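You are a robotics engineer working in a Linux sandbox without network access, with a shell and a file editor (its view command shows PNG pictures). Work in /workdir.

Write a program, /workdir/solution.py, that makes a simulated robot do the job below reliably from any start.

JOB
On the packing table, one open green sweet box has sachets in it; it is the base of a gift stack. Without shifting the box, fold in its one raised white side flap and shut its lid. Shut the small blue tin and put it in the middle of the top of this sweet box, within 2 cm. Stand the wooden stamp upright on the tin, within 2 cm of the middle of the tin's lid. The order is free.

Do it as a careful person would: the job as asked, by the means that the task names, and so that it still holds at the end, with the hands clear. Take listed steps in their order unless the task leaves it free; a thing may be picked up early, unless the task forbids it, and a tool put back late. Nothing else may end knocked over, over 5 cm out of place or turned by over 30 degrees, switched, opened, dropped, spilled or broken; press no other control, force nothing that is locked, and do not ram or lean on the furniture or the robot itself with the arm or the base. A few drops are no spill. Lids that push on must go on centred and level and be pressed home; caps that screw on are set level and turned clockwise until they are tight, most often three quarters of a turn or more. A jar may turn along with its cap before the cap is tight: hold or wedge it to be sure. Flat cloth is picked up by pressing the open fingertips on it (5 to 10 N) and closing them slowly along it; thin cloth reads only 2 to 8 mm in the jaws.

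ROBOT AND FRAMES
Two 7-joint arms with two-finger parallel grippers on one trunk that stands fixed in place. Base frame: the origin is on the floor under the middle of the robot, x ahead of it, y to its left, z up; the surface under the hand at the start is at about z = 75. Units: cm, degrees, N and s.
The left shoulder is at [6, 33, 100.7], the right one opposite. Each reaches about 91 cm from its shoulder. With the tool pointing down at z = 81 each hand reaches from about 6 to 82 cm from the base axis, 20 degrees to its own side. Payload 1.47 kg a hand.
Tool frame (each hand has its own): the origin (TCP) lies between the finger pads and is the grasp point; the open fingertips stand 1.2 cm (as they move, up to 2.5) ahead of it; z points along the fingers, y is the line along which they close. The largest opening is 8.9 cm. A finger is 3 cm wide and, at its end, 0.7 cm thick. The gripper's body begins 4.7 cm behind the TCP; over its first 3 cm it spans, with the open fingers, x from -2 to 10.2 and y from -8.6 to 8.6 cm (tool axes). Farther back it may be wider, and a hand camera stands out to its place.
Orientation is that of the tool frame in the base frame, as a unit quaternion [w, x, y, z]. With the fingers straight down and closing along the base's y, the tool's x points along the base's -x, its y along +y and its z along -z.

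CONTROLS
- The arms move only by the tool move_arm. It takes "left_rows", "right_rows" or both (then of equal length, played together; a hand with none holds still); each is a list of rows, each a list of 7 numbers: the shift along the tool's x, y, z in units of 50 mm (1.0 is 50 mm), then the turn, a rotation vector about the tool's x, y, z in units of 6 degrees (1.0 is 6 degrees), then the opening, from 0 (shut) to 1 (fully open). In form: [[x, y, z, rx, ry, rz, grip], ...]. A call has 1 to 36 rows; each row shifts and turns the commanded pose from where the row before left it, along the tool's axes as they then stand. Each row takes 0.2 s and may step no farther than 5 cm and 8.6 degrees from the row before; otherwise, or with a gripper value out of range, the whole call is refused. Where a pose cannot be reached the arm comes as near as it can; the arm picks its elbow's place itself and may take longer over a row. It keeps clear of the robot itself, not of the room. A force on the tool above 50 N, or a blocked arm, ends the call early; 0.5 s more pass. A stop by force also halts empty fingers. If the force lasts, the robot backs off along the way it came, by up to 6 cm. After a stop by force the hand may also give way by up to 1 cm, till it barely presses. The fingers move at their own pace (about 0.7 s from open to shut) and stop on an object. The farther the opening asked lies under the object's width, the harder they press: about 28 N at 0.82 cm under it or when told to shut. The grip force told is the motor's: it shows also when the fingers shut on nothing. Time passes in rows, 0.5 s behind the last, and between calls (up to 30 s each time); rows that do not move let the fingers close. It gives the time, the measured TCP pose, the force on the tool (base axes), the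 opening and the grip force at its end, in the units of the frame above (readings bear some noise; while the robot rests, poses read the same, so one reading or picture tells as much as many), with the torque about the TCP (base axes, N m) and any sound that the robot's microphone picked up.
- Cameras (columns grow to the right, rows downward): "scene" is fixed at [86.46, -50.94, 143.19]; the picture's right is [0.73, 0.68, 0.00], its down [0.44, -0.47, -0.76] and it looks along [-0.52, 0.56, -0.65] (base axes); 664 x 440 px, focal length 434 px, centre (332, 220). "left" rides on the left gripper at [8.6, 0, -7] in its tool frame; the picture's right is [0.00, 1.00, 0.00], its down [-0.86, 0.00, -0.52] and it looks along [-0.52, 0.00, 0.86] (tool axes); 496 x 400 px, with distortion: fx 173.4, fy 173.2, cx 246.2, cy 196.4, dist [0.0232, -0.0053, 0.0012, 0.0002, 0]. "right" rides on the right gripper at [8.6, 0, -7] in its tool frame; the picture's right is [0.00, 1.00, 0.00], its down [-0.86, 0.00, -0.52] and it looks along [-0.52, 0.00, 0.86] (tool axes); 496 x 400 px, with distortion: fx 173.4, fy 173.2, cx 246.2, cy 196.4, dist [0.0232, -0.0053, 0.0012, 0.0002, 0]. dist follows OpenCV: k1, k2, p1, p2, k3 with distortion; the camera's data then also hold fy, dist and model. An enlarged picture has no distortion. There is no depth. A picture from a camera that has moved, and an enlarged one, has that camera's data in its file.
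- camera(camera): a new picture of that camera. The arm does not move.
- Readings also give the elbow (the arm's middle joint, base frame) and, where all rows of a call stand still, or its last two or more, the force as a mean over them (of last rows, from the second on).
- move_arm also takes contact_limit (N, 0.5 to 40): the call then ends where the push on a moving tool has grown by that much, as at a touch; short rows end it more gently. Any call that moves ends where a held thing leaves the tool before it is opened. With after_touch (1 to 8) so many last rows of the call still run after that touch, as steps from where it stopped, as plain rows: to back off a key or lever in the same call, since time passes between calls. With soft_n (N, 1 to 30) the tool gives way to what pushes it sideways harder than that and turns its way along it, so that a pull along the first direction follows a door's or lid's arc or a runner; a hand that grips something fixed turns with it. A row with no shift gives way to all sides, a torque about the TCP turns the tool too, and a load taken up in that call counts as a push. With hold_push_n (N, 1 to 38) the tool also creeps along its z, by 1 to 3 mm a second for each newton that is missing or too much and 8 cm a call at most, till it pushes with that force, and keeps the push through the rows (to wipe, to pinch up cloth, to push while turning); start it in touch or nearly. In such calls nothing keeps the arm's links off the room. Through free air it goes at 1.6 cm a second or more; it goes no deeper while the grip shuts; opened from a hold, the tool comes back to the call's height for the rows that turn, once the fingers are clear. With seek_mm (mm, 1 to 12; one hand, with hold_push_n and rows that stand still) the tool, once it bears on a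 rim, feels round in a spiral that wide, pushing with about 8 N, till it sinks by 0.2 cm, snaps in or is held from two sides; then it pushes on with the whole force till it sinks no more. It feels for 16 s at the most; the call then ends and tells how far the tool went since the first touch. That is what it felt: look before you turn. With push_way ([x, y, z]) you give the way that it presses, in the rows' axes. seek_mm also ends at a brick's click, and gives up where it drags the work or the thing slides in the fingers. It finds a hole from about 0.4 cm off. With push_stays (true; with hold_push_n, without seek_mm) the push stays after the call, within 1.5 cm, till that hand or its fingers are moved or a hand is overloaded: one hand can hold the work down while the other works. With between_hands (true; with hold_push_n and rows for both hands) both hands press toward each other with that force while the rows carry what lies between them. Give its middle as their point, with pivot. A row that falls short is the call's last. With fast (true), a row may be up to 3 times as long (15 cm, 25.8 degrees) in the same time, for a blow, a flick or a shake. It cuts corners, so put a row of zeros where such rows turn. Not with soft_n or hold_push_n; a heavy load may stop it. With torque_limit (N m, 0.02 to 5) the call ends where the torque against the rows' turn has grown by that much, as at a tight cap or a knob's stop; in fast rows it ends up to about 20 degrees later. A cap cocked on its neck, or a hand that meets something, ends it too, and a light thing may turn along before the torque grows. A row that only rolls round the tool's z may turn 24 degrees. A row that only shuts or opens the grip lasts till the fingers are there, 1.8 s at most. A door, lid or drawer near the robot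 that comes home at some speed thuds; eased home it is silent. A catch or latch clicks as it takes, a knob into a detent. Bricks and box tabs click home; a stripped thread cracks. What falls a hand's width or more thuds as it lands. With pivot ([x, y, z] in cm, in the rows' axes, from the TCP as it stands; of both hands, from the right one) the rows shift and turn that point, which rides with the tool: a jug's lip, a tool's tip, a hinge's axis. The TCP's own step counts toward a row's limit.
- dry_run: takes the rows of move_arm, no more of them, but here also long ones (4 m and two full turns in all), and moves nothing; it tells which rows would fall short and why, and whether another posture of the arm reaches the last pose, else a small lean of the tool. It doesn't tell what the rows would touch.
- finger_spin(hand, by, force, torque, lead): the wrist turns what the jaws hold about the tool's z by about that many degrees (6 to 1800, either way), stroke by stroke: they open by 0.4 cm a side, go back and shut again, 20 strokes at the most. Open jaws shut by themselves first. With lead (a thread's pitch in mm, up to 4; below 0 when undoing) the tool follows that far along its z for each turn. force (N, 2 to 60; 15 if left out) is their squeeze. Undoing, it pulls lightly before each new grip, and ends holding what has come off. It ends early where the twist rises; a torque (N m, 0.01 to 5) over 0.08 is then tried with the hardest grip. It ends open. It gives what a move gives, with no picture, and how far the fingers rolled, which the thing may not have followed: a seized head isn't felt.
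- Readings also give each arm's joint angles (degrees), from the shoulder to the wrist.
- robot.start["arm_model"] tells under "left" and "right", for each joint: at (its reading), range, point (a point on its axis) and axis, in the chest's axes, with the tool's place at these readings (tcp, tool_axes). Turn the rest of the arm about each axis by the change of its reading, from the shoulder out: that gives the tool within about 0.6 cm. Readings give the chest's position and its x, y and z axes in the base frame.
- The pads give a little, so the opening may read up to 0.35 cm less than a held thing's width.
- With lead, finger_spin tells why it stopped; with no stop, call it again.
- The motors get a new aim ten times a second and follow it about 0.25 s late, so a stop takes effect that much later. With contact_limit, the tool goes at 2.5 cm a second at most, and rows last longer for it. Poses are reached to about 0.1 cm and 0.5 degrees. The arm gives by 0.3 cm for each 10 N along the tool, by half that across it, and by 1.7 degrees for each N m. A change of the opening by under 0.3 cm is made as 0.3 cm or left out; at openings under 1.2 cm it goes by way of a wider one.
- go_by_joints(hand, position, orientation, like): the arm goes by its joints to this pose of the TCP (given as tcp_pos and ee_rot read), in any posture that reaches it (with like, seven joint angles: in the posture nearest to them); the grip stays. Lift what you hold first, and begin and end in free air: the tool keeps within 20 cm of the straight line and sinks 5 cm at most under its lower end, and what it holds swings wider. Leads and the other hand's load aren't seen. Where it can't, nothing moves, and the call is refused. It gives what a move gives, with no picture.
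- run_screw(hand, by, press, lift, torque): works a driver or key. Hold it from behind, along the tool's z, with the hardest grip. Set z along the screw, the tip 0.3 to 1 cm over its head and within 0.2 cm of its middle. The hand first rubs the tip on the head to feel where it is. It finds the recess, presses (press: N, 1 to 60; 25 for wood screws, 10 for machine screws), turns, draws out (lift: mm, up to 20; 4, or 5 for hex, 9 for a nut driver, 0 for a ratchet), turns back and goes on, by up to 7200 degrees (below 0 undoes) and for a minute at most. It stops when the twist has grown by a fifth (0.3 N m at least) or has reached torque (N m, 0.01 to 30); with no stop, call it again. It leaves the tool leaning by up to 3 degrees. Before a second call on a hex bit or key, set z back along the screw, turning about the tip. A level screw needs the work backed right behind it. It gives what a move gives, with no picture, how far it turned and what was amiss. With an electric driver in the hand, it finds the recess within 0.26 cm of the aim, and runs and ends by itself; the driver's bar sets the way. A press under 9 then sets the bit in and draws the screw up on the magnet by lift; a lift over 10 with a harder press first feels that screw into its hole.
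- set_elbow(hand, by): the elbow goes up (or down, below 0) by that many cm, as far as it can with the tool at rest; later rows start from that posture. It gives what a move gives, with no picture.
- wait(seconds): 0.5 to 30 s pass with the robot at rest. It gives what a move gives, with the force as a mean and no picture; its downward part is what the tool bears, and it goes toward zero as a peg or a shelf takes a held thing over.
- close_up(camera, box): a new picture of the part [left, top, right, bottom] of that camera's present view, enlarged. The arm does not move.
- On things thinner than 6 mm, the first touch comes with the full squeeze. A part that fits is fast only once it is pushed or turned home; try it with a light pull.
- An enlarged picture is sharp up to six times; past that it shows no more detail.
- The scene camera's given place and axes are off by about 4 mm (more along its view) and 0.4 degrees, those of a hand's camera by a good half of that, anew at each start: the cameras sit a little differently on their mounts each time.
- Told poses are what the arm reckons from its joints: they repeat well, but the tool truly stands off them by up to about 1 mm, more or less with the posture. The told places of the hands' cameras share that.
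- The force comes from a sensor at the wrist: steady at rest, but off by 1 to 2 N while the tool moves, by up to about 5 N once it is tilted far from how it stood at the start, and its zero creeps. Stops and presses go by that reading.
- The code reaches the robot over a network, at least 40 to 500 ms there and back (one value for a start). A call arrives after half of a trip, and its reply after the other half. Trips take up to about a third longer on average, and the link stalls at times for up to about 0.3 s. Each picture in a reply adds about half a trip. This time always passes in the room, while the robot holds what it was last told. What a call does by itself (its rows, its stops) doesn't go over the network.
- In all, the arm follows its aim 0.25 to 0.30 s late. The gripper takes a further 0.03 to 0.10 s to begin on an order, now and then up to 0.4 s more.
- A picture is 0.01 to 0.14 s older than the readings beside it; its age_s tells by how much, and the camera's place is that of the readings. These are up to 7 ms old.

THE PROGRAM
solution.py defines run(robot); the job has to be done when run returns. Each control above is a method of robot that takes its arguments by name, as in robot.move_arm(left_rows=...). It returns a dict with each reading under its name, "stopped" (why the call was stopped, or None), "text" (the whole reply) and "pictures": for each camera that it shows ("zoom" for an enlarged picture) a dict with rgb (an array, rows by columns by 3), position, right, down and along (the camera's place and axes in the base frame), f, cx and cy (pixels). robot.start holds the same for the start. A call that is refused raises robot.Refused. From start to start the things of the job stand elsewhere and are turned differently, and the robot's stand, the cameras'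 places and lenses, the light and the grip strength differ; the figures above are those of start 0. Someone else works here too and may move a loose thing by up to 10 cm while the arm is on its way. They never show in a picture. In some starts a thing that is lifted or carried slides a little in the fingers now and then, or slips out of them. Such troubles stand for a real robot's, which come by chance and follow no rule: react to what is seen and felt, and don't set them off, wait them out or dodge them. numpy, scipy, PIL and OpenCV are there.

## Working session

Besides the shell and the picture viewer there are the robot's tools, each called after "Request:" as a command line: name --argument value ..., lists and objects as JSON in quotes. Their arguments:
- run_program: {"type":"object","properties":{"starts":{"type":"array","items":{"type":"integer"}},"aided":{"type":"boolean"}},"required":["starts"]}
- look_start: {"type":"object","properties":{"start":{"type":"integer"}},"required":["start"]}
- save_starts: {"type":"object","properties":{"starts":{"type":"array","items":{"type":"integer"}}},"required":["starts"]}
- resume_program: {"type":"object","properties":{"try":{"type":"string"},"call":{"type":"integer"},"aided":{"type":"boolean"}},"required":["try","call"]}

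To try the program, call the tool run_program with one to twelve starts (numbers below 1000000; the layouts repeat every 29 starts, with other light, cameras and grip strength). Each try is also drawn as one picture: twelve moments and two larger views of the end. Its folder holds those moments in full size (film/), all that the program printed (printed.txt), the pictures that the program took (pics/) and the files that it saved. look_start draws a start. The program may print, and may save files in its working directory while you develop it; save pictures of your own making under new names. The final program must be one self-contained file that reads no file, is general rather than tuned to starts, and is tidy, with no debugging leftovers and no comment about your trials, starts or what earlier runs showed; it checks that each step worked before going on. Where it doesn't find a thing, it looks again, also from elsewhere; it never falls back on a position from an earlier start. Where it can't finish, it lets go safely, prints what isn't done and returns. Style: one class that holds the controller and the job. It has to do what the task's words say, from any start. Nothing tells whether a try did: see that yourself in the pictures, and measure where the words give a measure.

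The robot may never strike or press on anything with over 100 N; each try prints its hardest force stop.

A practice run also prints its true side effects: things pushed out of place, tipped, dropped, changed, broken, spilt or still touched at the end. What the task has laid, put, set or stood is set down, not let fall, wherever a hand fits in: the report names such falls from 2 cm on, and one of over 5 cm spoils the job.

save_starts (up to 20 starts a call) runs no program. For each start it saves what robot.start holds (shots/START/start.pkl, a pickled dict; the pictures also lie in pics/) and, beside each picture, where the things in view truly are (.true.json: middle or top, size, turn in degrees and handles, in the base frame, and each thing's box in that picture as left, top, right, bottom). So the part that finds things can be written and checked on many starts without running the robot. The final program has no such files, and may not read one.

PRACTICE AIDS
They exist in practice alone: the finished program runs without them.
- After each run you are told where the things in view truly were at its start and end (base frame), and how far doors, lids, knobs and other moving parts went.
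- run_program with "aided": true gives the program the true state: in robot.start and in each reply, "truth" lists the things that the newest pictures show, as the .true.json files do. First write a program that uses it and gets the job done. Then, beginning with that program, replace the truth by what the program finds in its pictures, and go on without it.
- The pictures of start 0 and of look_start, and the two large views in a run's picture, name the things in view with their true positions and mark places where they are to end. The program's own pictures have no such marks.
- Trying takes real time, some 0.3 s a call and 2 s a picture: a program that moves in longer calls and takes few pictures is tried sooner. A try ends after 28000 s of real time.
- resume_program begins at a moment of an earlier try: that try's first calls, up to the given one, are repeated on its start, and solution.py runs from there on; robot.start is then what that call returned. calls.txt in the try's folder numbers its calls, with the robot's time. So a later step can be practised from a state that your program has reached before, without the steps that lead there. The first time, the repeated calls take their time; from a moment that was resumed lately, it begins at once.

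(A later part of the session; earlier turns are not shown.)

```bash
cd /workdir && sed -n 1,330p main.py
```

```text
"""Builds a gift stack: shuts the sweet box and the tin, then stacks tin and stamp on the box.

Poses are 4 x 4 matrices in the base frame; lengths are in cm and angles in degrees. The frame of
each thing lies in the middle of its underside, with z up. The box's x points from its front to
its hinge, the tin's x from its hinge to its catch, and the stamp's x away from its label.
"""
from contextlib import suppress

import cv2
import numpy as np
from numpy.linalg import inv, norm
from scipy.ndimage import map_coordinates, maximum_filter1d
from scipy.optimize import least_squares, minimize
from scipy.spatial.transform import Rotation


def shift(x=0.0, y=0.0, z=0.0):
    pose = np.eye(4)
    pose[:3, 3] = x, y, z
    return pose


def turn(x=0.0, y=0.0, z=0.0):
    """A rotation, given as a rotation vector."""
    pose = np.eye(4)
    pose[:3, :3] = cv2.Rodrigues(np.radians(np.array([x, y, z], float)))[0]
    return pose


def down(yaw=0.0, pitch=0.0, lean=0.0):
    """A tool that points down; at yaw 0, pitch swings its fingers ahead and lean to the right."""
    return turn(z=yaw) @ turn(x=-lean) @ turn(y=180 - pitch)


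def placed(pose, points):
    return np.asarray(points, float) @ pose[:3, :3].T + pose[:3, 3]


def swing(start, end):
    """The rotation vector from one pose to another, in the axes of the first."""
    return Rotation.from_matrix(start[:3, :3].T @ end[:3, :3]).as_rotvec(degrees=True)


def distance(start, end):
    return norm(end[:3, 3] - start[:3, 3])


def heading(vector):
    return np.degrees(np.arctan2(vector[1], vector[0]))


def tilt(pose):
    return np.degrees(np.arccos(np.clip(pose[2, 2], -1, 1)))


def glide(start, end, step, step_angle):
    """Evenly spaced poses from start to end, both included."""
    rotation = swing(start, end)
    count = int(np.ceil(max(distance(start, end) / step, norm(rotation) / step_angle, 1) - 1e-6))
    way = end[:3, 3] - start[:3, 3]
    return [shift(*(t * way)) @ start @ turn(*(t * rotation)) for t in np.linspace(0, 1, count + 1)]


def block(low, high, spacing=np.inf):
    """Points that fill a cuboid; without a spacing, its corners."""
    axes = [np.linspace(a, b, 2 + int(abs(b - a) / spacing)) for a, b in zip(low, high)]
    return np.stack(np.meshgrid(*axes), -1).reshape(-1, 3)


def lathe(*rings):
    """Points on rings (height, radius) round the z axis."""
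    angles = np.linspace(0, 2 * np.pi, 14, endpoint=False)
    return np.array([[r * np.cos(a), r * np.sin(a), z] for z, r in rings for a in angles])


def outside(corners, points):
    """How far each 2D point lies outside the convex hull of the corners; negative inside it."""
    hull = corners[cv2.convexHull(corners.astype(np.float32), returnPoints=False)[:, 0]]
    normal = (np.roll(hull, -1, 0) - hull)[:, ::-1] * [1, -1]
    normal /= norm(normal, axis=1, keepdims=True) + 1e-9
    return (normal @ points.T - (hull * normal).sum(1)[:, None]).max(0)


class GiftStack:
    """The controller and the job. A step that goes wrong raises RuntimeError and is tried anew."""

    TABLE = 75.0
    SIDE = {'left': 1, 'right': -1}
    SHOULDER = np.array([6.0, 33.0, 100.7])
    HAND_CAMERA = np.array([[0, -0.855, -0.518, 8.6], [1, 0, 0, 0], [0, -0.518, 0.855, -7], [0, 0, 0, 1]])
    OPEN = 8.9
    ELBOW_UP = [35, -38, -6, 137, -14, 64, -146]
    POSTS = [('left', 40, 20, 33), ('left', 48, 12, 30), ('left', 40, 32, 30),
             ('right', 40, 20, 33), ('right', 56, 18, 30), ('right', 32, 6, 30)]

    BOX_RIM = 6.6
    BOX_TOP = 6.7
    BOX_HINGE = shift(5.38, 0, BOX_TOP)
    TIN_TOP = 1.68
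    TIN_HINGE = shift(-3.6, 0, 1.3)
    TIN_PARTS = [block((-3.55, -5.45, 0), (3.55, 5.45, 1.3)), block((0, -5.55, 0), (7.2, 5.55, 0.38))]
    STAMP_KNOB = (0, 0, 6.4)
    STAMP_PARTS = [block((-1.45, -2.93, 0.3), (1.45, 2.93, 1.9)), lathe((1.9, 0.78), (3.55, 0.59)),
                   lathe((3.55, 0.59), (5.1, 0.77)), lathe((5.1, 0.77), (6.4, 1.47), (7.5, 1.27), (7.8, 0.3))]
    MIDDLE = {'tin': (0, 0, 1.0), 'stamp': (0, 0, 3.3)}
    RADIUS = {'tin': 8.5, 'stamp': 6.0}
    GRASP_WIDTH = {'tin': 7.2, 'stamp': 2.9}

    # How firmly a fit holds a thing against shifts along and turns about x, y and z; None locks it.
    RESTING = (0.5, 0.5, None, None, None, 0.5)
    LEANING = (0.5, 0.5, 0.5, 0.5, 0.5, 0.5)
    HANGING = (6, 6, 0.5, 2, 2, 2)

    def __init__(self, robot):
        self.robot = robot
        self.failures = (RuntimeError, robot.Refused)
        self.state = robot.start
        self.grip = {hand: 1.0 for hand in self.SIDE}
        self.seen = {}
        self.first_seen = {}
        self.failed_holds = []
        self.held = None
        self.clicks = 0
        self.box_shut = False
        self.tongue_in = False
        self.tin_shut = False
        self.tin_hemmed_in = False

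    # ------------------------------------------------------------------ moving

    def pose(self, hand):
        w, x, y, z = self.state[hand + '_ee_rot']
        pose = shift(*self.state[hand + '_tcp_pos'])
        pose[:3, :3] = Rotation.from_quat([x, y, z, w]).as_matrix()
        return pose

    def rows(self, hand, poses, step, step_angle):
        rows, last = [], self.pose(hand)
        for goal in poses:
            for pose in glide(last, goal, step, step_angle)[1:]:
                way = placed(inv(last), pose[:3, 3])
                rows.append([*map(float, way / 5), *map(float, swing(last, pose) / 6), self.grip[hand]])
                last = pose
        return rows

    def reaches(self, hand, poses):
        rows = self.rows(hand, poses, 100, 90)
        try:
            return 'would fall short' not in self.robot.dry_run(**{hand + '_rows': rows})['text']
        except self.robot.Refused:
            return False

    def move(self, hand, *poses, step=3.5, touch=None):
        """Moves through the poses. With touch (N), it stops at a contact and tells whether it did."""
        rows = self.rows(hand, poses, step, 7)
        options = {'contact_limit': touch} if touch else {}
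        for first in range(0, len(rows), 36):
            self.state = self.robot.move_arm(**{hand + '_rows': rows[first:first + 36]}, **options)
            stopped, text = self.state['stopped'], self.state['text']
            self.clicks += 'click' in text.partition('heard:')[2]
            if stopped and 'left the tool' in stopped:
                if not self.held:
                    return self.move(hand, poses[-1], step=step, touch=touch)
                self.held = None
                raise RuntimeError(f'the load slipped out of the {hand} hand')
            if stopped and touch:
                return True
            if stopped or 'out of reach' in text:
                raise RuntimeError(f'the {hand} hand did not arrive ({stopped or "out of reach"})')
        return False

    def width(self, hand):
        return self.state[hand + '_gripper_width']

    def fingers(self, hand, opening):
        self.grip[hand] = opening
        self.move(hand, self.pose(hand))

    @staticmethod
    def tip_length(width):
        return np.interp(width, [0, 2.2, 4.4, 5.3, 7.1, 8.9], [2.43, 2.54, 2.38, 2.26, 1.86, 1.22])

    def fingertip(self, frame, point, attitude, corner, width=0.0):
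        """The tool pose that puts a corner (x, y) of the fingertips at a point of a frame."""
        return frame @ shift(*point) @ attitude @ shift(-corner[0], -corner[1], -self.tip_length(width))

    # ------------------------------------------------------------------ keeping clear

    def hand_shape(self, width):
        """Points of the fingers and points of the rest of the hand, in the tool frame."""
        half, tip = width / 2, self.tip_length(width)
        fingers = np.vstack([block((-1.5, half, -1.5), (1.5, half + 1, tip), 1.6),
                             block((-1.5, half, -4.7), (1.5, half + 3, -1.5), 1.6)])
        body = [((-2, -half - 4.2, -8), (2, half + 4.2, -4.7)), ((2, -2.3, -9.5), (10.4, 2.3, -4.7)),
                ((-7, -4, -13), (-3, 4, -8)), ((-4, -6, -17), (4, 6, -8)), ((-5, -5, -28), (5, 5, -17))]
        return np.vstack([fingers, fingers * [1, -1, 1]]), np.vstack([block(*part, 2.4) for part in body])

    def parts(self, thing, pose, lid=0.0):
        """The corner points of a thing's convex parts."""
        if thing == 'box':
            cover = block((-12.3, -7.2, -1.2 if lid > 20 else 0), (0, 7.2, 0))
            body = placed(pose, block((-5.4, -7.2, 0), (5.4, 7.2, self.BOX_TOP)))
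            return [body] + [placed(pose @ self.BOX_HINGE @ turn(y=lid), cover)] * int(lid > 5)
        if thing == 'tin':
            return [placed(pose, self.TIN_PARTS[0]), placed(pose @ self.TIN_HINGE @ turn(y=-lid), self.TIN_PARTS[1])]
        return [placed(pose, part) for part in self.STAMP_PARTS]

    def headroom(self, points, margin, ignore=None, floor=TABLE):
        """The least height of the points over the floor and over the things within a margin of them."""
        room = points[:, 2].min() - floor
        for thing, seen in self.seen.items():
            if thing != ignore:
                for part in self.parts(thing, seen['pose'], seen['lid']):
                    heights = points[outside(part[:, :2], points[:, :2]) < margin, 2]
                    room = min(room, heights.min(initial=np.inf) - part[:, 2].max())
        return room

    def hand_fits(self, pose, width, ignore=None):
        fingers, body = (placed(pose, points) for points in self.hand_shape(width))
        return (self.headroom(fingers, 0.6, ignore) > 0.05
                and self.headroom(body, 0.8, ignore, self.TABLE + 1.5) > 0.4)

    def route(self, hand, goal):
        """Waypoints for the empty hand to a goal, as high as it takes to clear the things."""
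        shape = np.vstack(self.hand_shape(self.OPEN))
        for level in (0, 92, 97, 102, 107):
            start, end = (shift(z=max(0, level - pose[2, 3])) @ pose for pose in (self.pose(hand), goal))
            if all(self.headroom(placed(pose, shape), 2.5) > 2 for pose in glide(start, end, 4, 15)):
                break
        return [start, end, goal]

    def travel(self, hand, goal):
        if distance(self.pose(hand), goal) > 0.5 or norm(swing(self.pose(hand), goal)) > 2:
            self.move(hand, *self.route(hand, goal))

    def post(self, hand, ahead=40, aside=20, height=33):
        return shift(ahead, aside * self.SIDE[hand], self.TABLE + height) @ down(0, 20)

    def lookout(self, hand, *place):
        self.grip[hand] = 1.0
        self.travel(hand, self.post(hand, *place))

    def unwind(self, hand):
        """Takes a hand to its lookout in a posture that leaves all joints room for the work."""
        if self.pose(hand)[2, 3] < self.TABLE + 25:
            self.lookout(hand)
        goal = self.post(hand)
        quaternion = np.roll(Rotation.from_matrix(goal[:3, :3]).as_quat(), 1)
        self.state = self.robot.go_by_joints(hand=hand, position=goal[:3, 3].tolist(),
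                                             orientation=quaternion.tolist(), like=self.ELBOW_UP)

    def make_way_for(self, hand):
        other = 'left' if hand == 'right' else 'right'
        side = self.SIDE[other]
        self.travel(other, shift(34, 48 * side, self.TABLE + 33) @ down(35 * side, 10))

    def strain(self, hand, pose):
        """How awkward a pose is for an arm: far out, close in, or near the end of the wrist's roll."""
        side = self.SIDE[hand]
        arm = placed(pose, (0, 0, -24.7)) - self.SHOULDER * [1, side, 1]
        bearing = heading(pose[:3, 3] - self.SHOULDER * [1, side, 1])
        roll = (side * (heading(pose[:3, 1]) - 90 - bearing) + 15) % 360 - 15
        return (max(0, norm(arm) - 62) ** 2 / 10 + max(0, 38 - norm(arm)) / 2
                + max(0, 15 - roll) / 6 + max(0, roll - 130) / 30)

    # ------------------------------------------------------------------ pictures

    @staticmethod
    def view_of(picture):
        """A picture made ready for measuring: undistorted, smoothed and with neutral greys."""
        f, rgb = picture['f'], np.ascontiguousarray(picture['rgb'])
        lens = np.array([[f, 0, picture['cx'] - 0.5], [0, picture.get('fy', f), picture['cy'] - 0.5], [0, 0, 1]])
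        if picture.get('dist') is not None:
            rgb = cv2.undistort(rgb, lens, np.array(picture['dist'], float))
        rgb = cv2.GaussianBlur(rgb.astype(np.float32), (0, 0), 0.8)
        light = rgb.sum(2)
        rgb *= 160 / np.median(rgb[light >= np.median(light)], axis=0).clip(1)
        axes = np.array([picture[axis] for axis in ('right', 'down', 'along')], float)
        return {'rgb': rgb, 'eye': np.array(picture['position'], float), 'matrix': lens @ axes, 'f': f}

    @staticmethod
    def project(view, points):
        uvw = (points - view['eye']) @ view['matrix'].T
        return uvw[..., :2] / np.maximum(uvw[..., 2:], 0.5)

    @staticmethod
    def on_level(view, pixel, height):
        ray = inv(view['matrix']) @ [*pixel, 1]
        return view['eye'] + ray * (height - view['eye'][2]) / min(ray[2], -1e-3)

    def camera_pose(self, camera):
        if camera in self.SIDE:
            return self.pose(camera) @ self.HAND_CAMERA
        picture, pose = self.robot.start['pictures'][camera], np.eye(4)
        pose[:3] = np.transpose([picture[key] for key in ('right', 'down', 'along', 'position')])
        return pose

    def wide_view(self, camera):
        return self.view_of(self.robot.camera(camera=camera)['pictures'][camera])

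    def close_view(self, camera, place, radius):
        """An enlarged view of the space round a place, or None if the camera doesn't face it."""
        lens = self.robot.start['pictures'][camera]
        size = np.array(lens['rgb'].shape[1::-1])
        local = placed(inv(self.camera_pose(camera)), place)
        centre = np.array([lens['cx'], lens['cy']]) + lens['f'] * local[:2] / max(local[2], 1e-3)
        if np.any(centre < 15) or np.any(centre > size - 15):
            return None
        half = size * np.clip(lens['f'] * radius * norm(local) / local[2] ** 2 / size[1], 1 / 12, 1 / 2)
        centre = np.clip(centre, half, size - half)
        box = [int(round(edge)) for edge in (*(centre - half), *(centre + half))]
        return self.view_of(self.robot.close_up(camera=camera, box=box)['pictures']['zoom'])

    # ------------------------------------------------------------------ seeing the box

    def box_edges(self, flap, lid, gaps=(0.1, 0.25, 0.55)):
        """Pairs of points astride the box's edges; the first is lighter (kind 0) or greener (kind 1)."""
        cover = self.BOX_HINGE @ turn(y=lid)
        if lid > 40:
            tuck = cover @ shift(-11.97, 0, -1.11) @ turn(y=-lid)
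            edges = [(shift(z=self.BOX_RIM), (-5.3, -6.5), (-5.3, 6.5), (1, 0), 0),
                     (tuck, (0, -5.5), (0, 5.5), (-1, 0), 0)]
            for side, angle in ((-1, flap), (1, 0)):
                crease = shift(0, 7.15 * side, self.BOX_RIM) @ turn(x=-side * angle)
                edges += [(crease, (-3.7, -2.6 * side), (3.5, -2.6 * side), (0, -side), 0),
                          (crease, (-4.4, -0.3 * side), (-4.05, -2.2 * side), (-1, 0), 0),
                          (cover, (-1, 7.15 * side), (-9, 7.15 * side), (0, -side), 0)]
        else:
            edges = [(cover, (-2.05, -7), (-2.05, 7), (1, 0), 0), (cover, (0, -7), (0, 7), (1, 0), 1),
                     (cover, (-10.55, 0), (-10.55, 6.5), (-1, 0), 1)]
```

```bash
cd /workdir && sed -n 330,660p main.py
```

```text
                     (cover, (-10.55, 0), (-10.55, 6.5), (-1, 0), 1)]
            for side in (-1, 1):
                edges += [(cover, (-0.2, 7.15 * side), (-1.8, 7.15 * side), (0, side), 1),
                          (cover, (-2.6, 7.15 * side), (-10.2, 7.15 * side), (0, side), 1)]
        firsts, seconds, kinds = [], [], []
        for frame, start, end, across, kind in edges:
            line = np.linspace((*start, 0), (*end, 0), 4 + int(norm(np.subtract(end, start))))
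            for gap in gaps:
                firsts.append(placed(frame, line - gap * np.array([*across, 0])))
                seconds.append(placed(frame, line + gap * np.array([*across, 0])))
                kinds += [kind] * len(line)
        return np.vstack(firsts), np.vstack(seconds), np.array(kinds)

    def fit_box(self, view, around, span, yaws, flap, lid):
        """The box within a span of a place whose edges best match the view."""
        logs = np.log(view['rgb'] + 10)
        maps = np.array([logs.mean(2) / 0.5, (logs[..., 1] - logs[..., 0]) / 0.12])
        if self.box_shut:
            covered = np.maximum(self.colour_map(view, 'tin'), self.colour_map(view, 'stamp'))
            maps[:, cv2.dilate(covered, np.ones((5, 5))) > 0.9] = np.nan

        def match(places, yaw, edges):
            values = []
            for points in edges[:2]:
                uv = self.project(view, placed(turn(z=yaw), points) + places[:, None])
                column, row = np.moveaxis(uv, 2, 0)
                values.append(np.choose(edges[2], [map_coordinates(image, [row, column], order=1, mode='nearest')
                                                   for image in maps]))
            contrast = np.tanh(values[0] - values[1])
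            return np.nansum(contrast, 1) / np.maximum(np.isfinite(contrast).sum(1), 0.6 * len(edges[2]))

        def angles(p):
            if lid > 40:
                return abs(p[3]), max(p[4], 41)
            return 0, 0 if self.box_shut else np.clip(p[4], -3, 39)

        def cost(p):
            return -match(np.array([[*p[:2], self.TABLE]]), p[2], self.box_edges(*angles(p)))[0]

        places = block((-span, -span, 0), (span, span, 0), 0.8)[::2] + [*around[:2], self.TABLE]
        edges, starts = self.box_edges(flap, lid, [0.6]), []
        for yaw in yaws:
            scores = match(places, yaw, edges)
            starts.append((scores.max(), *places[scores.argmax(), :2], yaw, flap, lid))
        steps = np.vstack([np.zeros(5), np.diag([0.4, 0.4, 3, 15, 4])])
        fits = [minimize(cost, start[1:], method='Nelder-Mead',
                         options={'initial_simplex': start[1:] + steps, 'xatol': 0.05, 'fatol': 1e-4})
                for start in sorted(starts)[-3:]]
        best = min(fits, key=lambda fit: fit.fun)
        flap, lid = angles(best.x)
        return {'pose': shift(*best.x[:2], self.TABLE) @ turn(z=best.x[2]), 'flap': flap, 'lid': lid,
                'quality': -best.fun}

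    def measure_box(self, camera, pose):
        """Measures the box near a pose; gives None if it isn't seen there."""
        view = self.close_view(camera, placed(pose, (0, 0, 7)), 11)
        if view is None:
            return None
        yaws = heading(pose[:3, 0]) + np.arange(-12, 13, 6)
        fits = [self.fit_box(view, pose[:3, 3], 4, yaws, 15, lid) for lid in ([0] if self.box_shut else [66, 8])]
        best = max(fits, key=lambda fit: fit['quality'])
        return dict(best, view=view) if best['quality'] > 0.45 else None

    def search_box(self):
        for hand, ahead, aside, height in self.POSTS:
            if aside < 20:
                self.make_way_for(hand)
            self.lookout(hand, ahead, aside, height)
            view = self.wide_view(hand)
            for lid in [0] if self.box_shut else [66, 8]:
                guess = self.fit_box(view, self.pose(hand)[:2, 3] + (12, 0), 22, range(-42, 73, 6), 30, lid)
                found = self.measure_box(hand, guess['pose'])
                if found:
                    self.seen['box'] = found
                    return
        raise RuntimeError('the sweet box was not found')

    def inspect_box(self):
        """Measures the box from close by, over its front."""
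        for _ in range(3):
            if 'box' not in self.seen:
                self.search_box()
            pose = self.seen['box']['pose']
            self.travel('left', pose @ shift(-5, 0, 27) @ down(0, 20))
            found = self.measure_box('left', pose)
            if not found:
                self.search_box()
                continue
            self.seen['box'] = found
            if distance(pose, found['pose']) < 2:
                return found
        raise RuntimeError('the sweet box could not be measured')

    def tongue_shows(self, box):
        """Whether the lid's white tongue hangs over the front wall, which is as green as the lid."""
        def greenness(x, z):
            points = placed(box['pose'], np.linspace((x, 0, z), (x, 5.5, z), 25))
            column, row = self.project(box['view'], points).T
            red, green = (map_coordinates(box['view']['rgb'][..., i], [row, column], order=1) for i in (0, 1))
            return np.median(np.log((green + 10) / (red + 10)))

        return greenness(-5.95, 6.15) < greenness(-4.65, self.BOX_TOP) - 0.04

    # ------------------------------------------------------------------ seeing tin and stamp

    @staticmethod
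    def colour_map(view, thing):
        """From 0 to 1: how clearly each pixel has the blue of the tin or the wood of the stamp."""
        r, g, b = np.moveaxis(view['rgb'], 2, 0)
        if thing == 'tin':
            lead = np.minimum((b - r - 3) / (b + r + 10) - 0.09, (b - g - 2) / (b + g + 10) - 0.06)
        else:
            lead = np.minimum((r - b - 3) / (r + b + 10) - 0.13, 2 * (r - g) / (r + g + 10) - 0.08)
        return np.clip(lead / 0.08, 0, 1)

    def patches(self, view, thing):
        """The middle pixels of patches with the thing's colour and size, the likeliest first."""
        r, g, b = np.moveaxis(view['rgb'], 2, 0)
        _, index, stats, centres = cv2.connectedComponentsWithStats(np.uint8(self.colour_map(view, thing) > 0.7))
        patches = []
        for i in np.flatnonzero(stats[1:, cv2.CC_STAT_AREA] >= 12) + 1:
            place = self.on_level(view, centres[i], self.TABLE + self.MIDDLE[thing][2])
            area = stats[i, cv2.CC_STAT_AREA] * (norm(place - view['eye']) / view['f']) ** 2
            size = np.log(area / (60 if thing == 'tin' else 15))
            if 25 < place[0] < 108 and abs(place[1]) < 55 and abs(size) < 1.8:
                depth = np.mean((abs(r - b) / (g + 30) ** 2)[index == i])
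                patches.append((depth * np.exp(-size ** 2 / 2), *centres[i]))
        return [np.array(patch[1:]) for patch in sorted(patches, reverse=True)]

    def outline_gap(self, view, thing, pose, lid, pixels):
        """How far each pixel lies outside the thing's silhouette, from which its label is cut out."""
        gap = np.min([outside(self.project(view, part), pixels) for part in self.parts(thing, pose, lid)], 0)
        if thing == 'tin':
            label, half = pose @ self.TIN_HINGE @ turn(y=-lid) @ shift(3.6, 0, 0.38), np.array([1.75, 3.3, 0.01])
        else:
            label, half = pose @ shift(-1.45, 0, 1.1) @ turn(y=-90), np.array([0.78, 2.88, 0.01])
        if placed(inv(label), view['eye'])[2] > 0:
            gap = np.maximum(gap, -outside(self.project(view, placed(label, block(-half, half))), pixels))
        return gap

    def fit_thing(self, view, thing, starts, springs=RESTING, pivot=None):
        """Fits the silhouette from each guess (pose, lid angle) and gives the best fit."""
        middle = placed(starts[0][0], self.MIDDLE[thing])
        scale = view['f'] / norm(middle - view['eye'])
        cell = self.RADIUS[thing] * scale / 30
        pixels = self.project(view, middle) + cell * np.mgrid[-35:36, -35:36].reshape(2, -1).T
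        own = self.colour_map(view, thing)
        unhidden = np.clip((view['rgb'].max(2) - 40) / 25, 0, 1)
        if thing == 'tin':
            unhidden *= 1 - self.colour_map(view, 'stamp')
        shown, weight = (map_coordinates(cv2.GaussianBlur(image, (0, 0), cell / 3), pixels.T[::-1], order=1)
                         for image in (own, np.maximum(own, unhidden)))

        def state(p, pose, lid, free):
            q = np.zeros(7)
            q[free] = p - 1
            centre = placed(pose, self.MIDDLE[thing] if pivot is None else pivot)
            return shift(*(centre + q[:3])) @ turn(*(12 * q[3:6])) @ shift(*-centre) @ pose, abs(lid + 12 * q[6])

        def misfit(p, pose, lid, free):
            gap = self.outline_gap(view, thing, *state(p, pose, lid, free), pixels)
            pull = (p - 1) * [(*springs, 0.5)[axis] for axis in free]
            return np.r_[weight * (0.5 - 0.5 * np.tanh(gap / (0.7 * cell)) - shown), pull]

        fits = []
        for pose, lid in starts:
            free = [axis for axis in range(6) if springs[axis]] + [6] * bool(lid)
            fit = least_squares(misfit, np.ones(len(free)), args=(pose, lid, free), max_nfev=30, xtol=2e-3, ftol=2e-3)
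            fits.append((fit.cost, state(fit.x, pose, lid, free)))
        pose, lid = min(fits, key=lambda fit: fit[0])[1]
        gap = self.outline_gap(view, thing, pose, lid, pixels)
        inside, border = gap < 0, (gap >= 0) & (gap < scale)
        total = max(weight[inside].sum() + shown[border].sum(), 0.7 * inside.sum(), 1)
        return {'pose': pose, 'lid': lid if lid > 8 else 0.0, 'quality': (weight * shown)[inside].sum() / total}

    def resting_starts(self, view, thing, pixel):
        """The ways in which a thing seen at a pixel can rest on the table, the box or the tin."""
        quarters = (0, 90, 180, 270)
        if thing == 'tin':
            rests = [(np.eye(4), 0, (0, 60, 120)), (np.eye(4), 50, quarters)]
        else:
            rests = [(rest, 0, quarters) for rest in (np.eye(4), shift(z=1.46) @ turn(y=90),
                                                      shift(z=1.46) @ turn(y=-90), shift(z=3.35) @ turn(x=108))]
        levels = [self.TABLE]
        for name, top in (('box', self.BOX_TOP), ('tin', self.TIN_TOP)):
            if name != thing and name in self.seen:
                under = self.seen[name]['pose']
                if norm(self.on_level(view, pixel, under[2, 3] + top + 2)[:2] - under[:2, 3]) < 9:
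                    levels.append(under[2, 3] + top)
        starts = []
        for level in levels:
            for rest, lid, yaws in rests:
                for yaw in yaws:
                    middle = placed(turn(z=yaw) @ rest, self.MIDDLE[thing])
                    place = self.on_level(view, pixel, level + middle[2]) - middle
                    starts.append((shift(*place) @ turn(z=yaw) @ rest, lid))
        return starts

    def measure(self, camera, thing, place, expected=None):
        """Measures a thing near a place; gives None if it isn't clearly seen there."""
        view = self.close_view(camera, place, self.RADIUS[thing] + 2)
        if view is None:
            return None
        if expected:
            found = self.fit_thing(view, thing, [(expected['pose'], lid) for lid in {expected['lid'], 0.0}])
            if found['quality'] > 0.8:
                return found
        patches = self.patches(view, thing)[:3]
        if not patches:
            return None
        pixel = min(patches, key=lambda patch: norm(patch - self.project(view, place)))
        starts = self.resting_starts(view, thing, pixel) + ([(expected['pose'], expected['lid'])] if expected else [])
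        found = self.fit_thing(view, thing, starts)
        if found['quality'] >= 0.75:
            return found
        return self.fit_leaning(view, thing, found['pose']) if found['quality'] > 0.4 and thing in self.seen else None

    def fit_leaning(self, view, thing, rough):
        """Fits a thing that has come to lean on something, not far from where it was last seen."""
        centre = shift(*placed(rough, self.MIDDLE[thing]))
        leans = [(0, 0), (40, 0), (-40, 0), (0, 40), (0, -40)]
        starts = [(centre @ turn(*lean) @ inv(centre) @ rough, 0) for lean in leans]
        found = self.fit_thing(view, thing, starts, self.LEANING)
        height = np.vstack(self.parts(thing, found['pose']))[:, 2].min() - self.TABLE
        near = distance(found['pose'], self.seen[thing]['pose']) < 25
        return found if found['quality'] > 0.82 and near and -0.8 < height < 9 else None

    def cameras_near(self, place):
        return sorted(('left', 'right', 'scene'), key=lambda camera: norm(self.camera_pose(camera)[:3, 3] - place))

    def glance(self, thing):
        """Measures a thing where it was last seen, without moving; gives None if it doesn't show there."""
        last = self.seen[thing]
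        place = placed(last['pose'], self.MIDDLE[thing])
        for camera in self.cameras_near(place):
            found = self.measure(camera, thing, place, last)
            if found:
                return self.remember(thing, found, camera)
        return None

    def locate(self, thing):
        """Finds a thing where it was last seen, or else anywhere on the table, also from elsewhere."""
        for post in [None] + self.POSTS[3:] + self.POSTS[:3]:
            if post:
                self.make_way_for(post[0])
                self.lookout(*post)
            found = thing in self.seen and self.glance(thing)
            if found:
                return found
            for camera in [post[0], 'scene'] if post else self.cameras_near((60, -15, self.TABLE)):
                view = self.wide_view(camera)
                for pixel in self.patches(view, thing)[:5]:
                    found = self.measure(camera, thing, self.on_level(view, pixel, self.TABLE + 3))
                    if found:
                        return self.remember(thing, found, camera)
        raise RuntimeError(f'the {thing} was not found')

    def remember(self, thing, found, camera):
        """Keeps a measurement, unless it merely confirms, from afar, one that was made from close by."""
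        last = self.seen.get(thing)
        reach = distance(self.camera_pose(camera), found['pose'])
        found['close'] = reach < 32
        if not found['close'] and last and last.get('close') and self.agree(last, found, 1 + reach / 50):
            return last
        self.first_seen.setdefault(thing, found['pose'])
        self.seen[thing] = found
        return found

    @staticmethod
    def agree(one, other, tolerance):
        return (distance(one['pose'], other['pose']) < tolerance and abs(one['lid'] - other['lid']) < 10
                and norm(swing(one['pose'], other['pose'])) < 12)

    # ------------------------------------------------------------------ shutting the box

    def fold_flap(self, box):
        def tip(x, z):
            return self.fingertip(box, (x, -5.6, z), down(0, 30), (1.5, 0))

        self.grip['left'] = 0.0
        self.move('left', tip(-9, 16), tip(-2.5, 8.8))
        self.move('left', tip(-2.5, 6.0), step=0.1, touch=2)
        self.move('left', tip(-2.5, 9), tip(-9, 16))

    def lower_lid(self, box, angle):
        """Strokes the lid down along its arc and presses it lightly on the rim."""
        def tip(lid, over):
            point = placed(self.BOX_HINGE @ turn(y=lid), (-8.5, 0, over))
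            return self.fingertip(box, point, down(), (1.5, 0))

        self.grip['left'] = 0.0
        self.move('left', shift(z=6) @ tip(angle, 2), tip(angle, 1.5))
        self.move('left', *[tip(lid, 0.05) for lid in np.arange(angle + 2, 15, -3)], step=0.6)
        self.move('left', tip(8, 0), tip(0, -0.8), step=0.08, touch=5)
        self.move('left', tip(0, 4))

    def tuck_tongue(self, box, depth):
        """Brings the tongue of the lowered lid in behind the front wall.

        The light box would slide away, so the left hand backs it. One pad of the half-open right
        hand pushes the tongue's edge in, lifts it over the rim and then serves as a shoehorn,
        while the hand tips till its other finger has brought the lid down.
        """
        def back(x, z):
            return self.fingertip(box, (x, 0.4, z), down(0, -25, 25) @ turn(z=-90), (0, 0.5))

        def pad(x, z, lean):
            return self.fingertip(box, (x, 0, z), down(-90, 0, -lean), (0, -width / 2), width)

        width, box = 5.3, box @ shift(0.15)
        self.grip = {'left': 0.0, 'right': width / self.OPEN}
        self.move('left', back(8, 14), back(6.5, 6.3))
        self.move('left', back(5.4, 6.3), step=0.25)
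        self.travel('right', pad(-8, 16, 25))
        self.move('right', pad(-7.5, 9, 25))
        if not self.move('right', pad(-7.3, 5.3, 25), step=0.4, touch=5):
            self.move('right', pad(-5.9, 5.4, 25), pad(-5.55, 6.9, 15), pad(-depth, 6.9, 15), step=0.15, touch=10)
            self.move('right', pad(-depth, 6.85, 6), pad(-depth - 0.1, 6.8, 4.5), pad(-5.35, 6.8, 3.5),
                      step=0.04, touch=10)
            self.move('right', pad(-5.6, 6.9, 14), step=0.08)
        self.move('right', pad(-7, 8, 15), step=0.5)
        self.move('right', pad(-8, 16, 15))
        self.lookout('right')
        self.move('left', back(6.5, 6.3), back(8, 14))

    def shut_box(self):
        depths, backed = [4.9, 4.8, 5.0], None
        for _ in range(10):
            box = self.inspect_box()
            if box['lid'] > 40 and box['flap'] > 15:
                self.fold_flap(box['pose'])
```

```bash
cd /workdir && sed -n 660,1000p main.py
```

```text
                self.fold_flap(box['pose'])
            elif box['lid'] > 4:
                self.lower_lid(box['pose'], box['lid'])
            elif self.tongue_shows(box) and depths:
                backed = backed if backed and self.agree(backed, box, 0.7) else box
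                self.tuck_tongue(backed['pose'], depths.pop(0))
                self.lower_lid(backed['pose'], 15)
            else:
                self.box_shut, self.tongue_in = True, not self.tongue_shows(box)
                self.lookout('left')
                return
        raise RuntimeError('the sweet box would not shut')

    # ------------------------------------------------------------------ shutting the tin

    def tin_strokes(self, tin, yaw):
        """Tool poses that stroke the tin's lid down from above, and last the press on its catch."""
        def tip(lid, over):
            point = placed(self.TIN_HINGE @ turn(y=-lid), (6.8, 0, over))
            return self.fingertip(tin['pose'], point, down(yaw), (0, -0.7 * np.sign(yaw)))

        strokes = [shift(z=4) @ tip(tin['lid'], 1.5), tip(tin['lid'], 1.5)]
        return strokes + [tip(lid, 0.4) for lid in np.linspace(tin['lid'] + 5, 6, 11)] + [tip(0, -1.3)]

    def shut_tin(self):
        tin = self.seen['tin']
        options = sorted((self.strain(hand, self.tin_strokes(tin, yaw)[0]), hand, yaw)
                         for hand in self.SIDE for yaw in (-90, 90))
        for _, hand, yaw in options:
            hover, strokes = tin['pose'] @ shift(z=16) @ down(yaw), self.tin_strokes(tin, yaw)
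            if all(self.hand_fits(pose, 0, 'tin') for pose in strokes[:-1]):
                self.make_way_for(hand)
                if self.reaches(hand, self.route(hand, hover) + strokes):
                    break
        else:
            self.tin_hemmed_in = True
            raise RuntimeError('no hand reaches the lid of the tin')
        self.travel(hand, hover)
        found = self.glance('tin')
        if not found or not self.agree(tin, found, 2):
            return
        strokes, clicks = self.tin_strokes(found, yaw), self.clicks
        self.grip[hand], pressed = 0.0, False
        if not self.move(hand, *strokes[:2], touch=8):
            self.move(hand, *strokes[2:-1], step=0.6, touch=15)
            for force in (10, 18, 28, 40):
                pressed = self.clicks > clicks or self.move(hand, strokes[-1], step=0.06, touch=force)
        self.move(hand, shift(z=3) @ self.pose(hand))
        self.grip[hand] = 1.0
        self.move(hand, hover)
        self.tin_shut = self.locate('tin')['lid'] == 0 and pressed

    # ------------------------------------------------------------------ picking and placing

    def grasps(self, thing):
        """Grasp poses for a thing as it now rests, each with a cost that ranks them."""
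        pose = self.seen[thing]['pose']
        if thing == 'tin':
            for yaw in (-90, 90):
                for pitch in range(-45, 46, 15):
                    height = 0.25 + 1.86 * np.cos(np.radians(pitch)) + 1.5 * abs(np.sin(np.radians(pitch)))
                    for off in (0, -2, 2):
                        yield abs(pitch) / 8 + 2 * abs(off), pose @ shift(0, off, height) @ down(yaw, pitch)
            return
        knob = placed(pose, self.STAMP_KNOB)
        if tilt(pose) < 45:
            for yaw in range(0, 360, 15):
                for pitch, cost in ((30, 0), (45, 0.7), (15, 1), (0, 2), (-20, 5), (-40, 5), (-55, 6)):
                    yield cost, shift(*knob) @ shift(z=-0.6) @ down(yaw, pitch) @ shift(z=-0.4)
        else:
            for yaw in heading(pose[:3, 2]) + np.array([0, 180]):
                for pitch, depth in ((0, 1.3), (-20, 1.8), (20, 1.8), (-35, 2.1), (35, 2.1)):
                    yield abs(pitch) / 15, shift(*knob) @ down(yaw, pitch) @ shift(z=-depth)

    def carry_path(self, thing, start, end, hold):
        """Poses of the thing on its way: just over the table, round or over what stands there.

        The way bends to the robot's side, where the table is free, but not out to the table's edge.
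        """
        hand = placed(hold, np.vstack(self.hand_shape(self.GRASP_WIDTH[thing])))
        load = np.vstack([*self.parts(thing, np.eye(4)), hand])
        if thing == 'tin':
            load = np.vstack([load, block((-3.6, -5.5, 0), (3.6, 5.5, 0), 2)])
        way = end[:2, 3] - start[:2, 3]
        across = np.array([-way[1], way[0]]) / max(norm(way), 15)
        nearest = min(start[0, 3], end[0, 3]) - 1
        paths = []
        for bulge in (0, -5, 5, -10, 10):
            path = glide(start, end, 3, 12)
            for pose, t in zip(path, np.linspace(0, 1, len(path))):
                pose[:2, 3] += bulge * np.sin(np.pi * t) * across
                pose[0, 3] = max(pose[0, 3], nearest)
            levels = [pose[2, 3] + 2.5 - self.headroom(placed(pose, load), 2, thing, self.TABLE + 0.8) for pose in path]
            for pose, level in zip(path, maximum_filter1d(levels, 3)):
                pose[2, 3] = level
            paths.append(path)
        return min(paths, key=lambda path: np.mean([pose[2, 3] + pose[0, 3] / 8 for pose in path]))

    def plan(self, thing, goal):
        """Chooses a hand, its hold on the thing and the thing's path, such that all can be reached."""
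        start, options = self.seen[thing]['pose'], []
        for cost, grasp in self.grasps(thing):
            hold = inv(start) @ grasp
            for hand in self.SIDE:
                effort = cost + self.strain(hand, grasp) + 5 * sum(
                    (thing, hand) == failed[:2] and norm(swing(hold, failed[2])) < 40 for failed in self.failed_holds)
                for yaw in range(0, 360, 15) if effort < 25 else ():
                    end = goal @ turn(z=yaw)
                    extra = norm(swing(start, end)) / 40 + 3 * (thing == 'tin' and yaw % 180 != 0)
                    options.append((effort + extra + self.strain(hand, end @ hold), hand, hold, end))
        tried = []
        for _, hand, hold, end in sorted(options, key=lambda option: option[0]):
            if any(hand == other and norm(swing(hold, old_hold)) < 12 and norm(swing(end, old_end)) < 35
                   for other, old_hold, old_end in tried):
                continue
            grasp, release = start @ hold, end @ hold
            poses = [pose @ shift(z=-back) for pose in (grasp, release) for back in (0, 4, 8)]
            widths = (self.OPEN, self.GRASP_WIDTH[thing])
            if not all(self.hand_fits(pose, width, thing) for pose in poses for width in widths):
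                continue
            self.make_way_for(hand)
            path = self.carry_path(thing, start, end, hold)
            poses = self.route(hand, grasp @ shift(z=-12)) + [grasp] + [pose @ hold for pose in path]
            if self.reaches(hand, poses + [release, release @ shift(z=-12)]):
                return hand, hold, end
            tried.append((hand, hold, end))
            if len(tried) == 25:
                break
        self.tin_hemmed_in = thing == 'tin'
        raise RuntimeError(f'no hand can take the {thing} to its place')

    def pick(self, hand, thing, hold):
        """Takes the thing, watching it on the way in. Gives False if it no longer lies as planned."""
        planned = self.seen[thing]
        self.grip[hand] = 1.0
        self.travel(hand, planned['pose'] @ hold @ shift(z=-12))
        found = self.glance(thing)
        if not found or not self.agree(planned, found, 2):
            return False
        grasp = found['pose'] @ hold
        self.move(hand, grasp @ shift(z=-5.5), step=2)
        check = self.measure(hand, thing, placed(found['pose'], self.MIDDLE[thing]), found)
        if not check or not self.agree(found, check, 1):
            self.move(hand, grasp @ shift(z=-12))
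            return False
        if self.move(hand, grasp, step=0.5, touch=6):
            raise RuntimeError(f'the fingers met something on their way to the {thing}')
        self.fingers(hand, 0.0)
        if abs(self.width(hand) - self.GRASP_WIDTH[thing]) > 0.7:
            raise RuntimeError(f'the fingers did not close on the {thing}')
        self.held = hand
        return True

    def check_hold(self, hand, thing, hold):
        """Looks at the thing in the fingers and gives the hold as it now is."""
        if self.width(hand) < 0.8:
            raise RuntimeError(f'the {thing} slipped out of the fingers')
        tool = self.pose(hand)
        expected = tool @ inv(hold)
        view = self.close_view(hand, placed(expected, self.MIDDLE[thing]), 8.5) or self.wide_view(hand)
        guesses = [shift(z=-sag) @ expected for sag in (0, 1.2, 2.4, 3.6)]
        guesses += [tool @ turn(y=angle) @ inv(hold) for angle in (-20, 20)]
        found = self.fit_thing(view, thing, [(pose, 0) for pose in guesses], self.HANGING, hold[:3, 3])
        slid = distance(expected, found['pose']) > 0.7 or tilt(inv(expected) @ found['pose']) > 4
        return inv(found['pose']) @ tool if slid and found['quality'] > 0.65 else hold

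    def carry(self, hand, thing, hold, end):
        """Carries the held thing to a pose, lowers it till it bears there, and lets go."""
        path, first_hold = self.carry_path(thing, self.pose(hand) @ inv(hold), end, hold), hold
        climb = max(1, np.argmax([pose[2, 3] > end[2, 3] for pose in path]))
        for leg in filter(None, (path[:climb], path[climb:])):
            try:
                self.move(hand, *[pose @ hold for pose in leg], step=1.6)
                hold = self.check_hold(hand, thing, hold)
            finally:
                self.seen[thing] = {'pose': self.pose(hand) @ inv(hold), 'lid': 0.0}
            if distance(first_hold, hold) > 1.8 and leg[-1][2, 3] < end[2, 3]:
                raise RuntimeError(f'the {thing} slid too far in the fingers')
        self.move(hand, shift(z=1.2) @ end @ hold, step=0.5, touch=4)
        for _ in range(3):
            touched = self.move(hand, shift(z=-1.5) @ end @ hold, step=0.1, touch=2.5)
            if (self.pose(hand) @ inv(hold))[2, 3] < end[2, 3] + 0.7:
                break
        if not touched:
            raise RuntimeError(f'nothing took the weight of the {thing}')
        self.seen[thing] = {'pose': end, 'lid': 0.0}
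        self.held = None
        self.fingers(hand, 1.0)
        self.move(hand, self.pose(hand) @ shift(z=-12), step=1.5)

    def transfer(self, thing, goal):
        """Stands a thing upright at a goal; if that fails high over the table, it goes back where it was."""
        hand, hold, end = self.plan(thing, goal)
        self.failed_holds.append((thing, hand, hold))
        if not self.pick(hand, thing, hold):
            return
        start = self.seen[thing]['pose']
        try:
            self.carry(hand, thing, hold, end)
        except RuntimeError:
            now = self.seen[thing]['pose']
            if self.held and self.width(hand) > 0.8 and now[2, 3] > self.TABLE + self.BOX_RIM:
                self.carry(hand, thing, self.check_hold(hand, thing, hold), start)
            raise
        self.failed_holds.pop()

    def let_go(self, hand):
        """Sets down what a hand still holds, and lifts it clear."""
        if self.held == hand:
            if self.width(hand) > 0.8:
                with suppress(RuntimeError):
                    self.move(hand, shift(z=self.TABLE - self.pose(hand)[2, 3]) @ self.pose(hand), step=0.15, touch=3)
            self.held = None
        if 0.8 < self.width(hand) < self.OPEN - 0.3:
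            self.fingers(hand, 1.0)
        if self.pose(hand)[2, 3] < self.TABLE + 22:
            self.move(hand, shift(z=2) @ self.pose(hand) @ shift(z=-10), step=2)

    def get_ready(self):
        """Frees both hands and takes them to their lookouts."""
        for action in (self.let_go, self.unwind):
            for hand in sorted(self.SIDE, key=lambda name: self.pose(name)[1, 3] * self.SIDE[name]):
                with suppress(*self.failures):
                    action(hand)

    # ------------------------------------------------------------------ the job

    def top_of(self, thing):
        return self.seen[thing]['pose'] @ shift(z=self.BOX_TOP if thing == 'box' else self.TIN_TOP)

    def stands_on(self, thing, support, tolerance=1.3):
        if thing not in self.seen or support not in self.seen:
            return False
        offset = inv(self.top_of(support)) @ self.seen[thing]['pose']
        return norm(offset[:2, 3]) < tolerance and abs(offset[2, 3]) < 1 and tilt(offset) < 10

    def stamp_in_the_way(self):
        stamp = self.seen['stamp']['pose']
        raised = np.vstack(self.parts('stamp', stamp))[:, 2].min() > self.TABLE + 1.4
        return (raised or self.tin_hemmed_in) and min(
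            distance(stamp, self.seen[thing]['pose']) for thing in ('tin', 'box')) < 15

    def spare_place(self):
        """A place on the table, clear of tin and box, as near as can be to where the stamp first stood."""
        home = self.first_seen['stamp']
        places = [shift(*(home[:2, 3] + step[:2]), self.TABLE) for step in block((-18, -18, 0), (18, 18, 0), 3.1)]
        clear = [place for place in places if all(distance(place, self.seen[t]['pose']) > 18 for t in ('tin', 'box'))]
        return min(clear, key=lambda place: distance(place, home))

    def missing(self):
        """The parts of the job that are not done."""
        parts = {'folding in the flap and shutting the box': self.box_shut,
                 'shutting the tin': self.tin_shut,
                 'putting the tin in the middle of the box': self.stands_on('tin', 'box'),
                 'standing the stamp in the middle of the tin': self.stands_on('stamp', 'tin')}
        return [part for part, done in parts.items() if not done]

    def take_stock(self):
        """Looks at all three things again; a box that bears the whole stack needs no second look."""
        if self.locate('tin')['lid']:
            self.tin_shut = False
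        self.locate('stamp')
        if self.box_shut and self.missing():
            last = self.seen['box']
            camera = min(self.SIDE, key=lambda hand: distance(self.pose(hand), last['pose']))
            found = self.measure_box(camera, last['pose'])
            if not found or not self.agree(last, found, 1.2):
                self.make_way_for('left')
                self.inspect_box()

    def next_step(self):
        if not self.box_shut:
            self.shut_box()
        elif self.tin_shut and self.stands_on('tin', 'box'):
            self.transfer('stamp', self.top_of('tin'))
        elif self.stamp_in_the_way():
            self.transfer('stamp', self.spare_place())
            self.tin_hemmed_in = False
        elif not self.tin_shut:
            self.shut_tin()
        else:
            self.transfer('tin', self.top_of('box'))

    def run(self):
        self.get_ready()
        for _ in range(20):
            try:
                self.take_stock()
                if not self.missing():
                    break
                self.next_step()
            except self.failures as error:
                print('Trouble:', error)
                self.get_ready()
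        for hand in self.SIDE:
            if self.pose(hand)[2, 3] < self.TABLE + 32:
                with suppress(*self.failures):
                    self.lookout(hand)
        if self.box_shut and not self.tongue_in:
            print('Not done: tucking in the tongue of the lid')
        print('Not done: ' + '; '.join(self.missing()) if self.missing() else 'The gift stack is built.')


def run(robot):
    GiftStack(robot).run()
```

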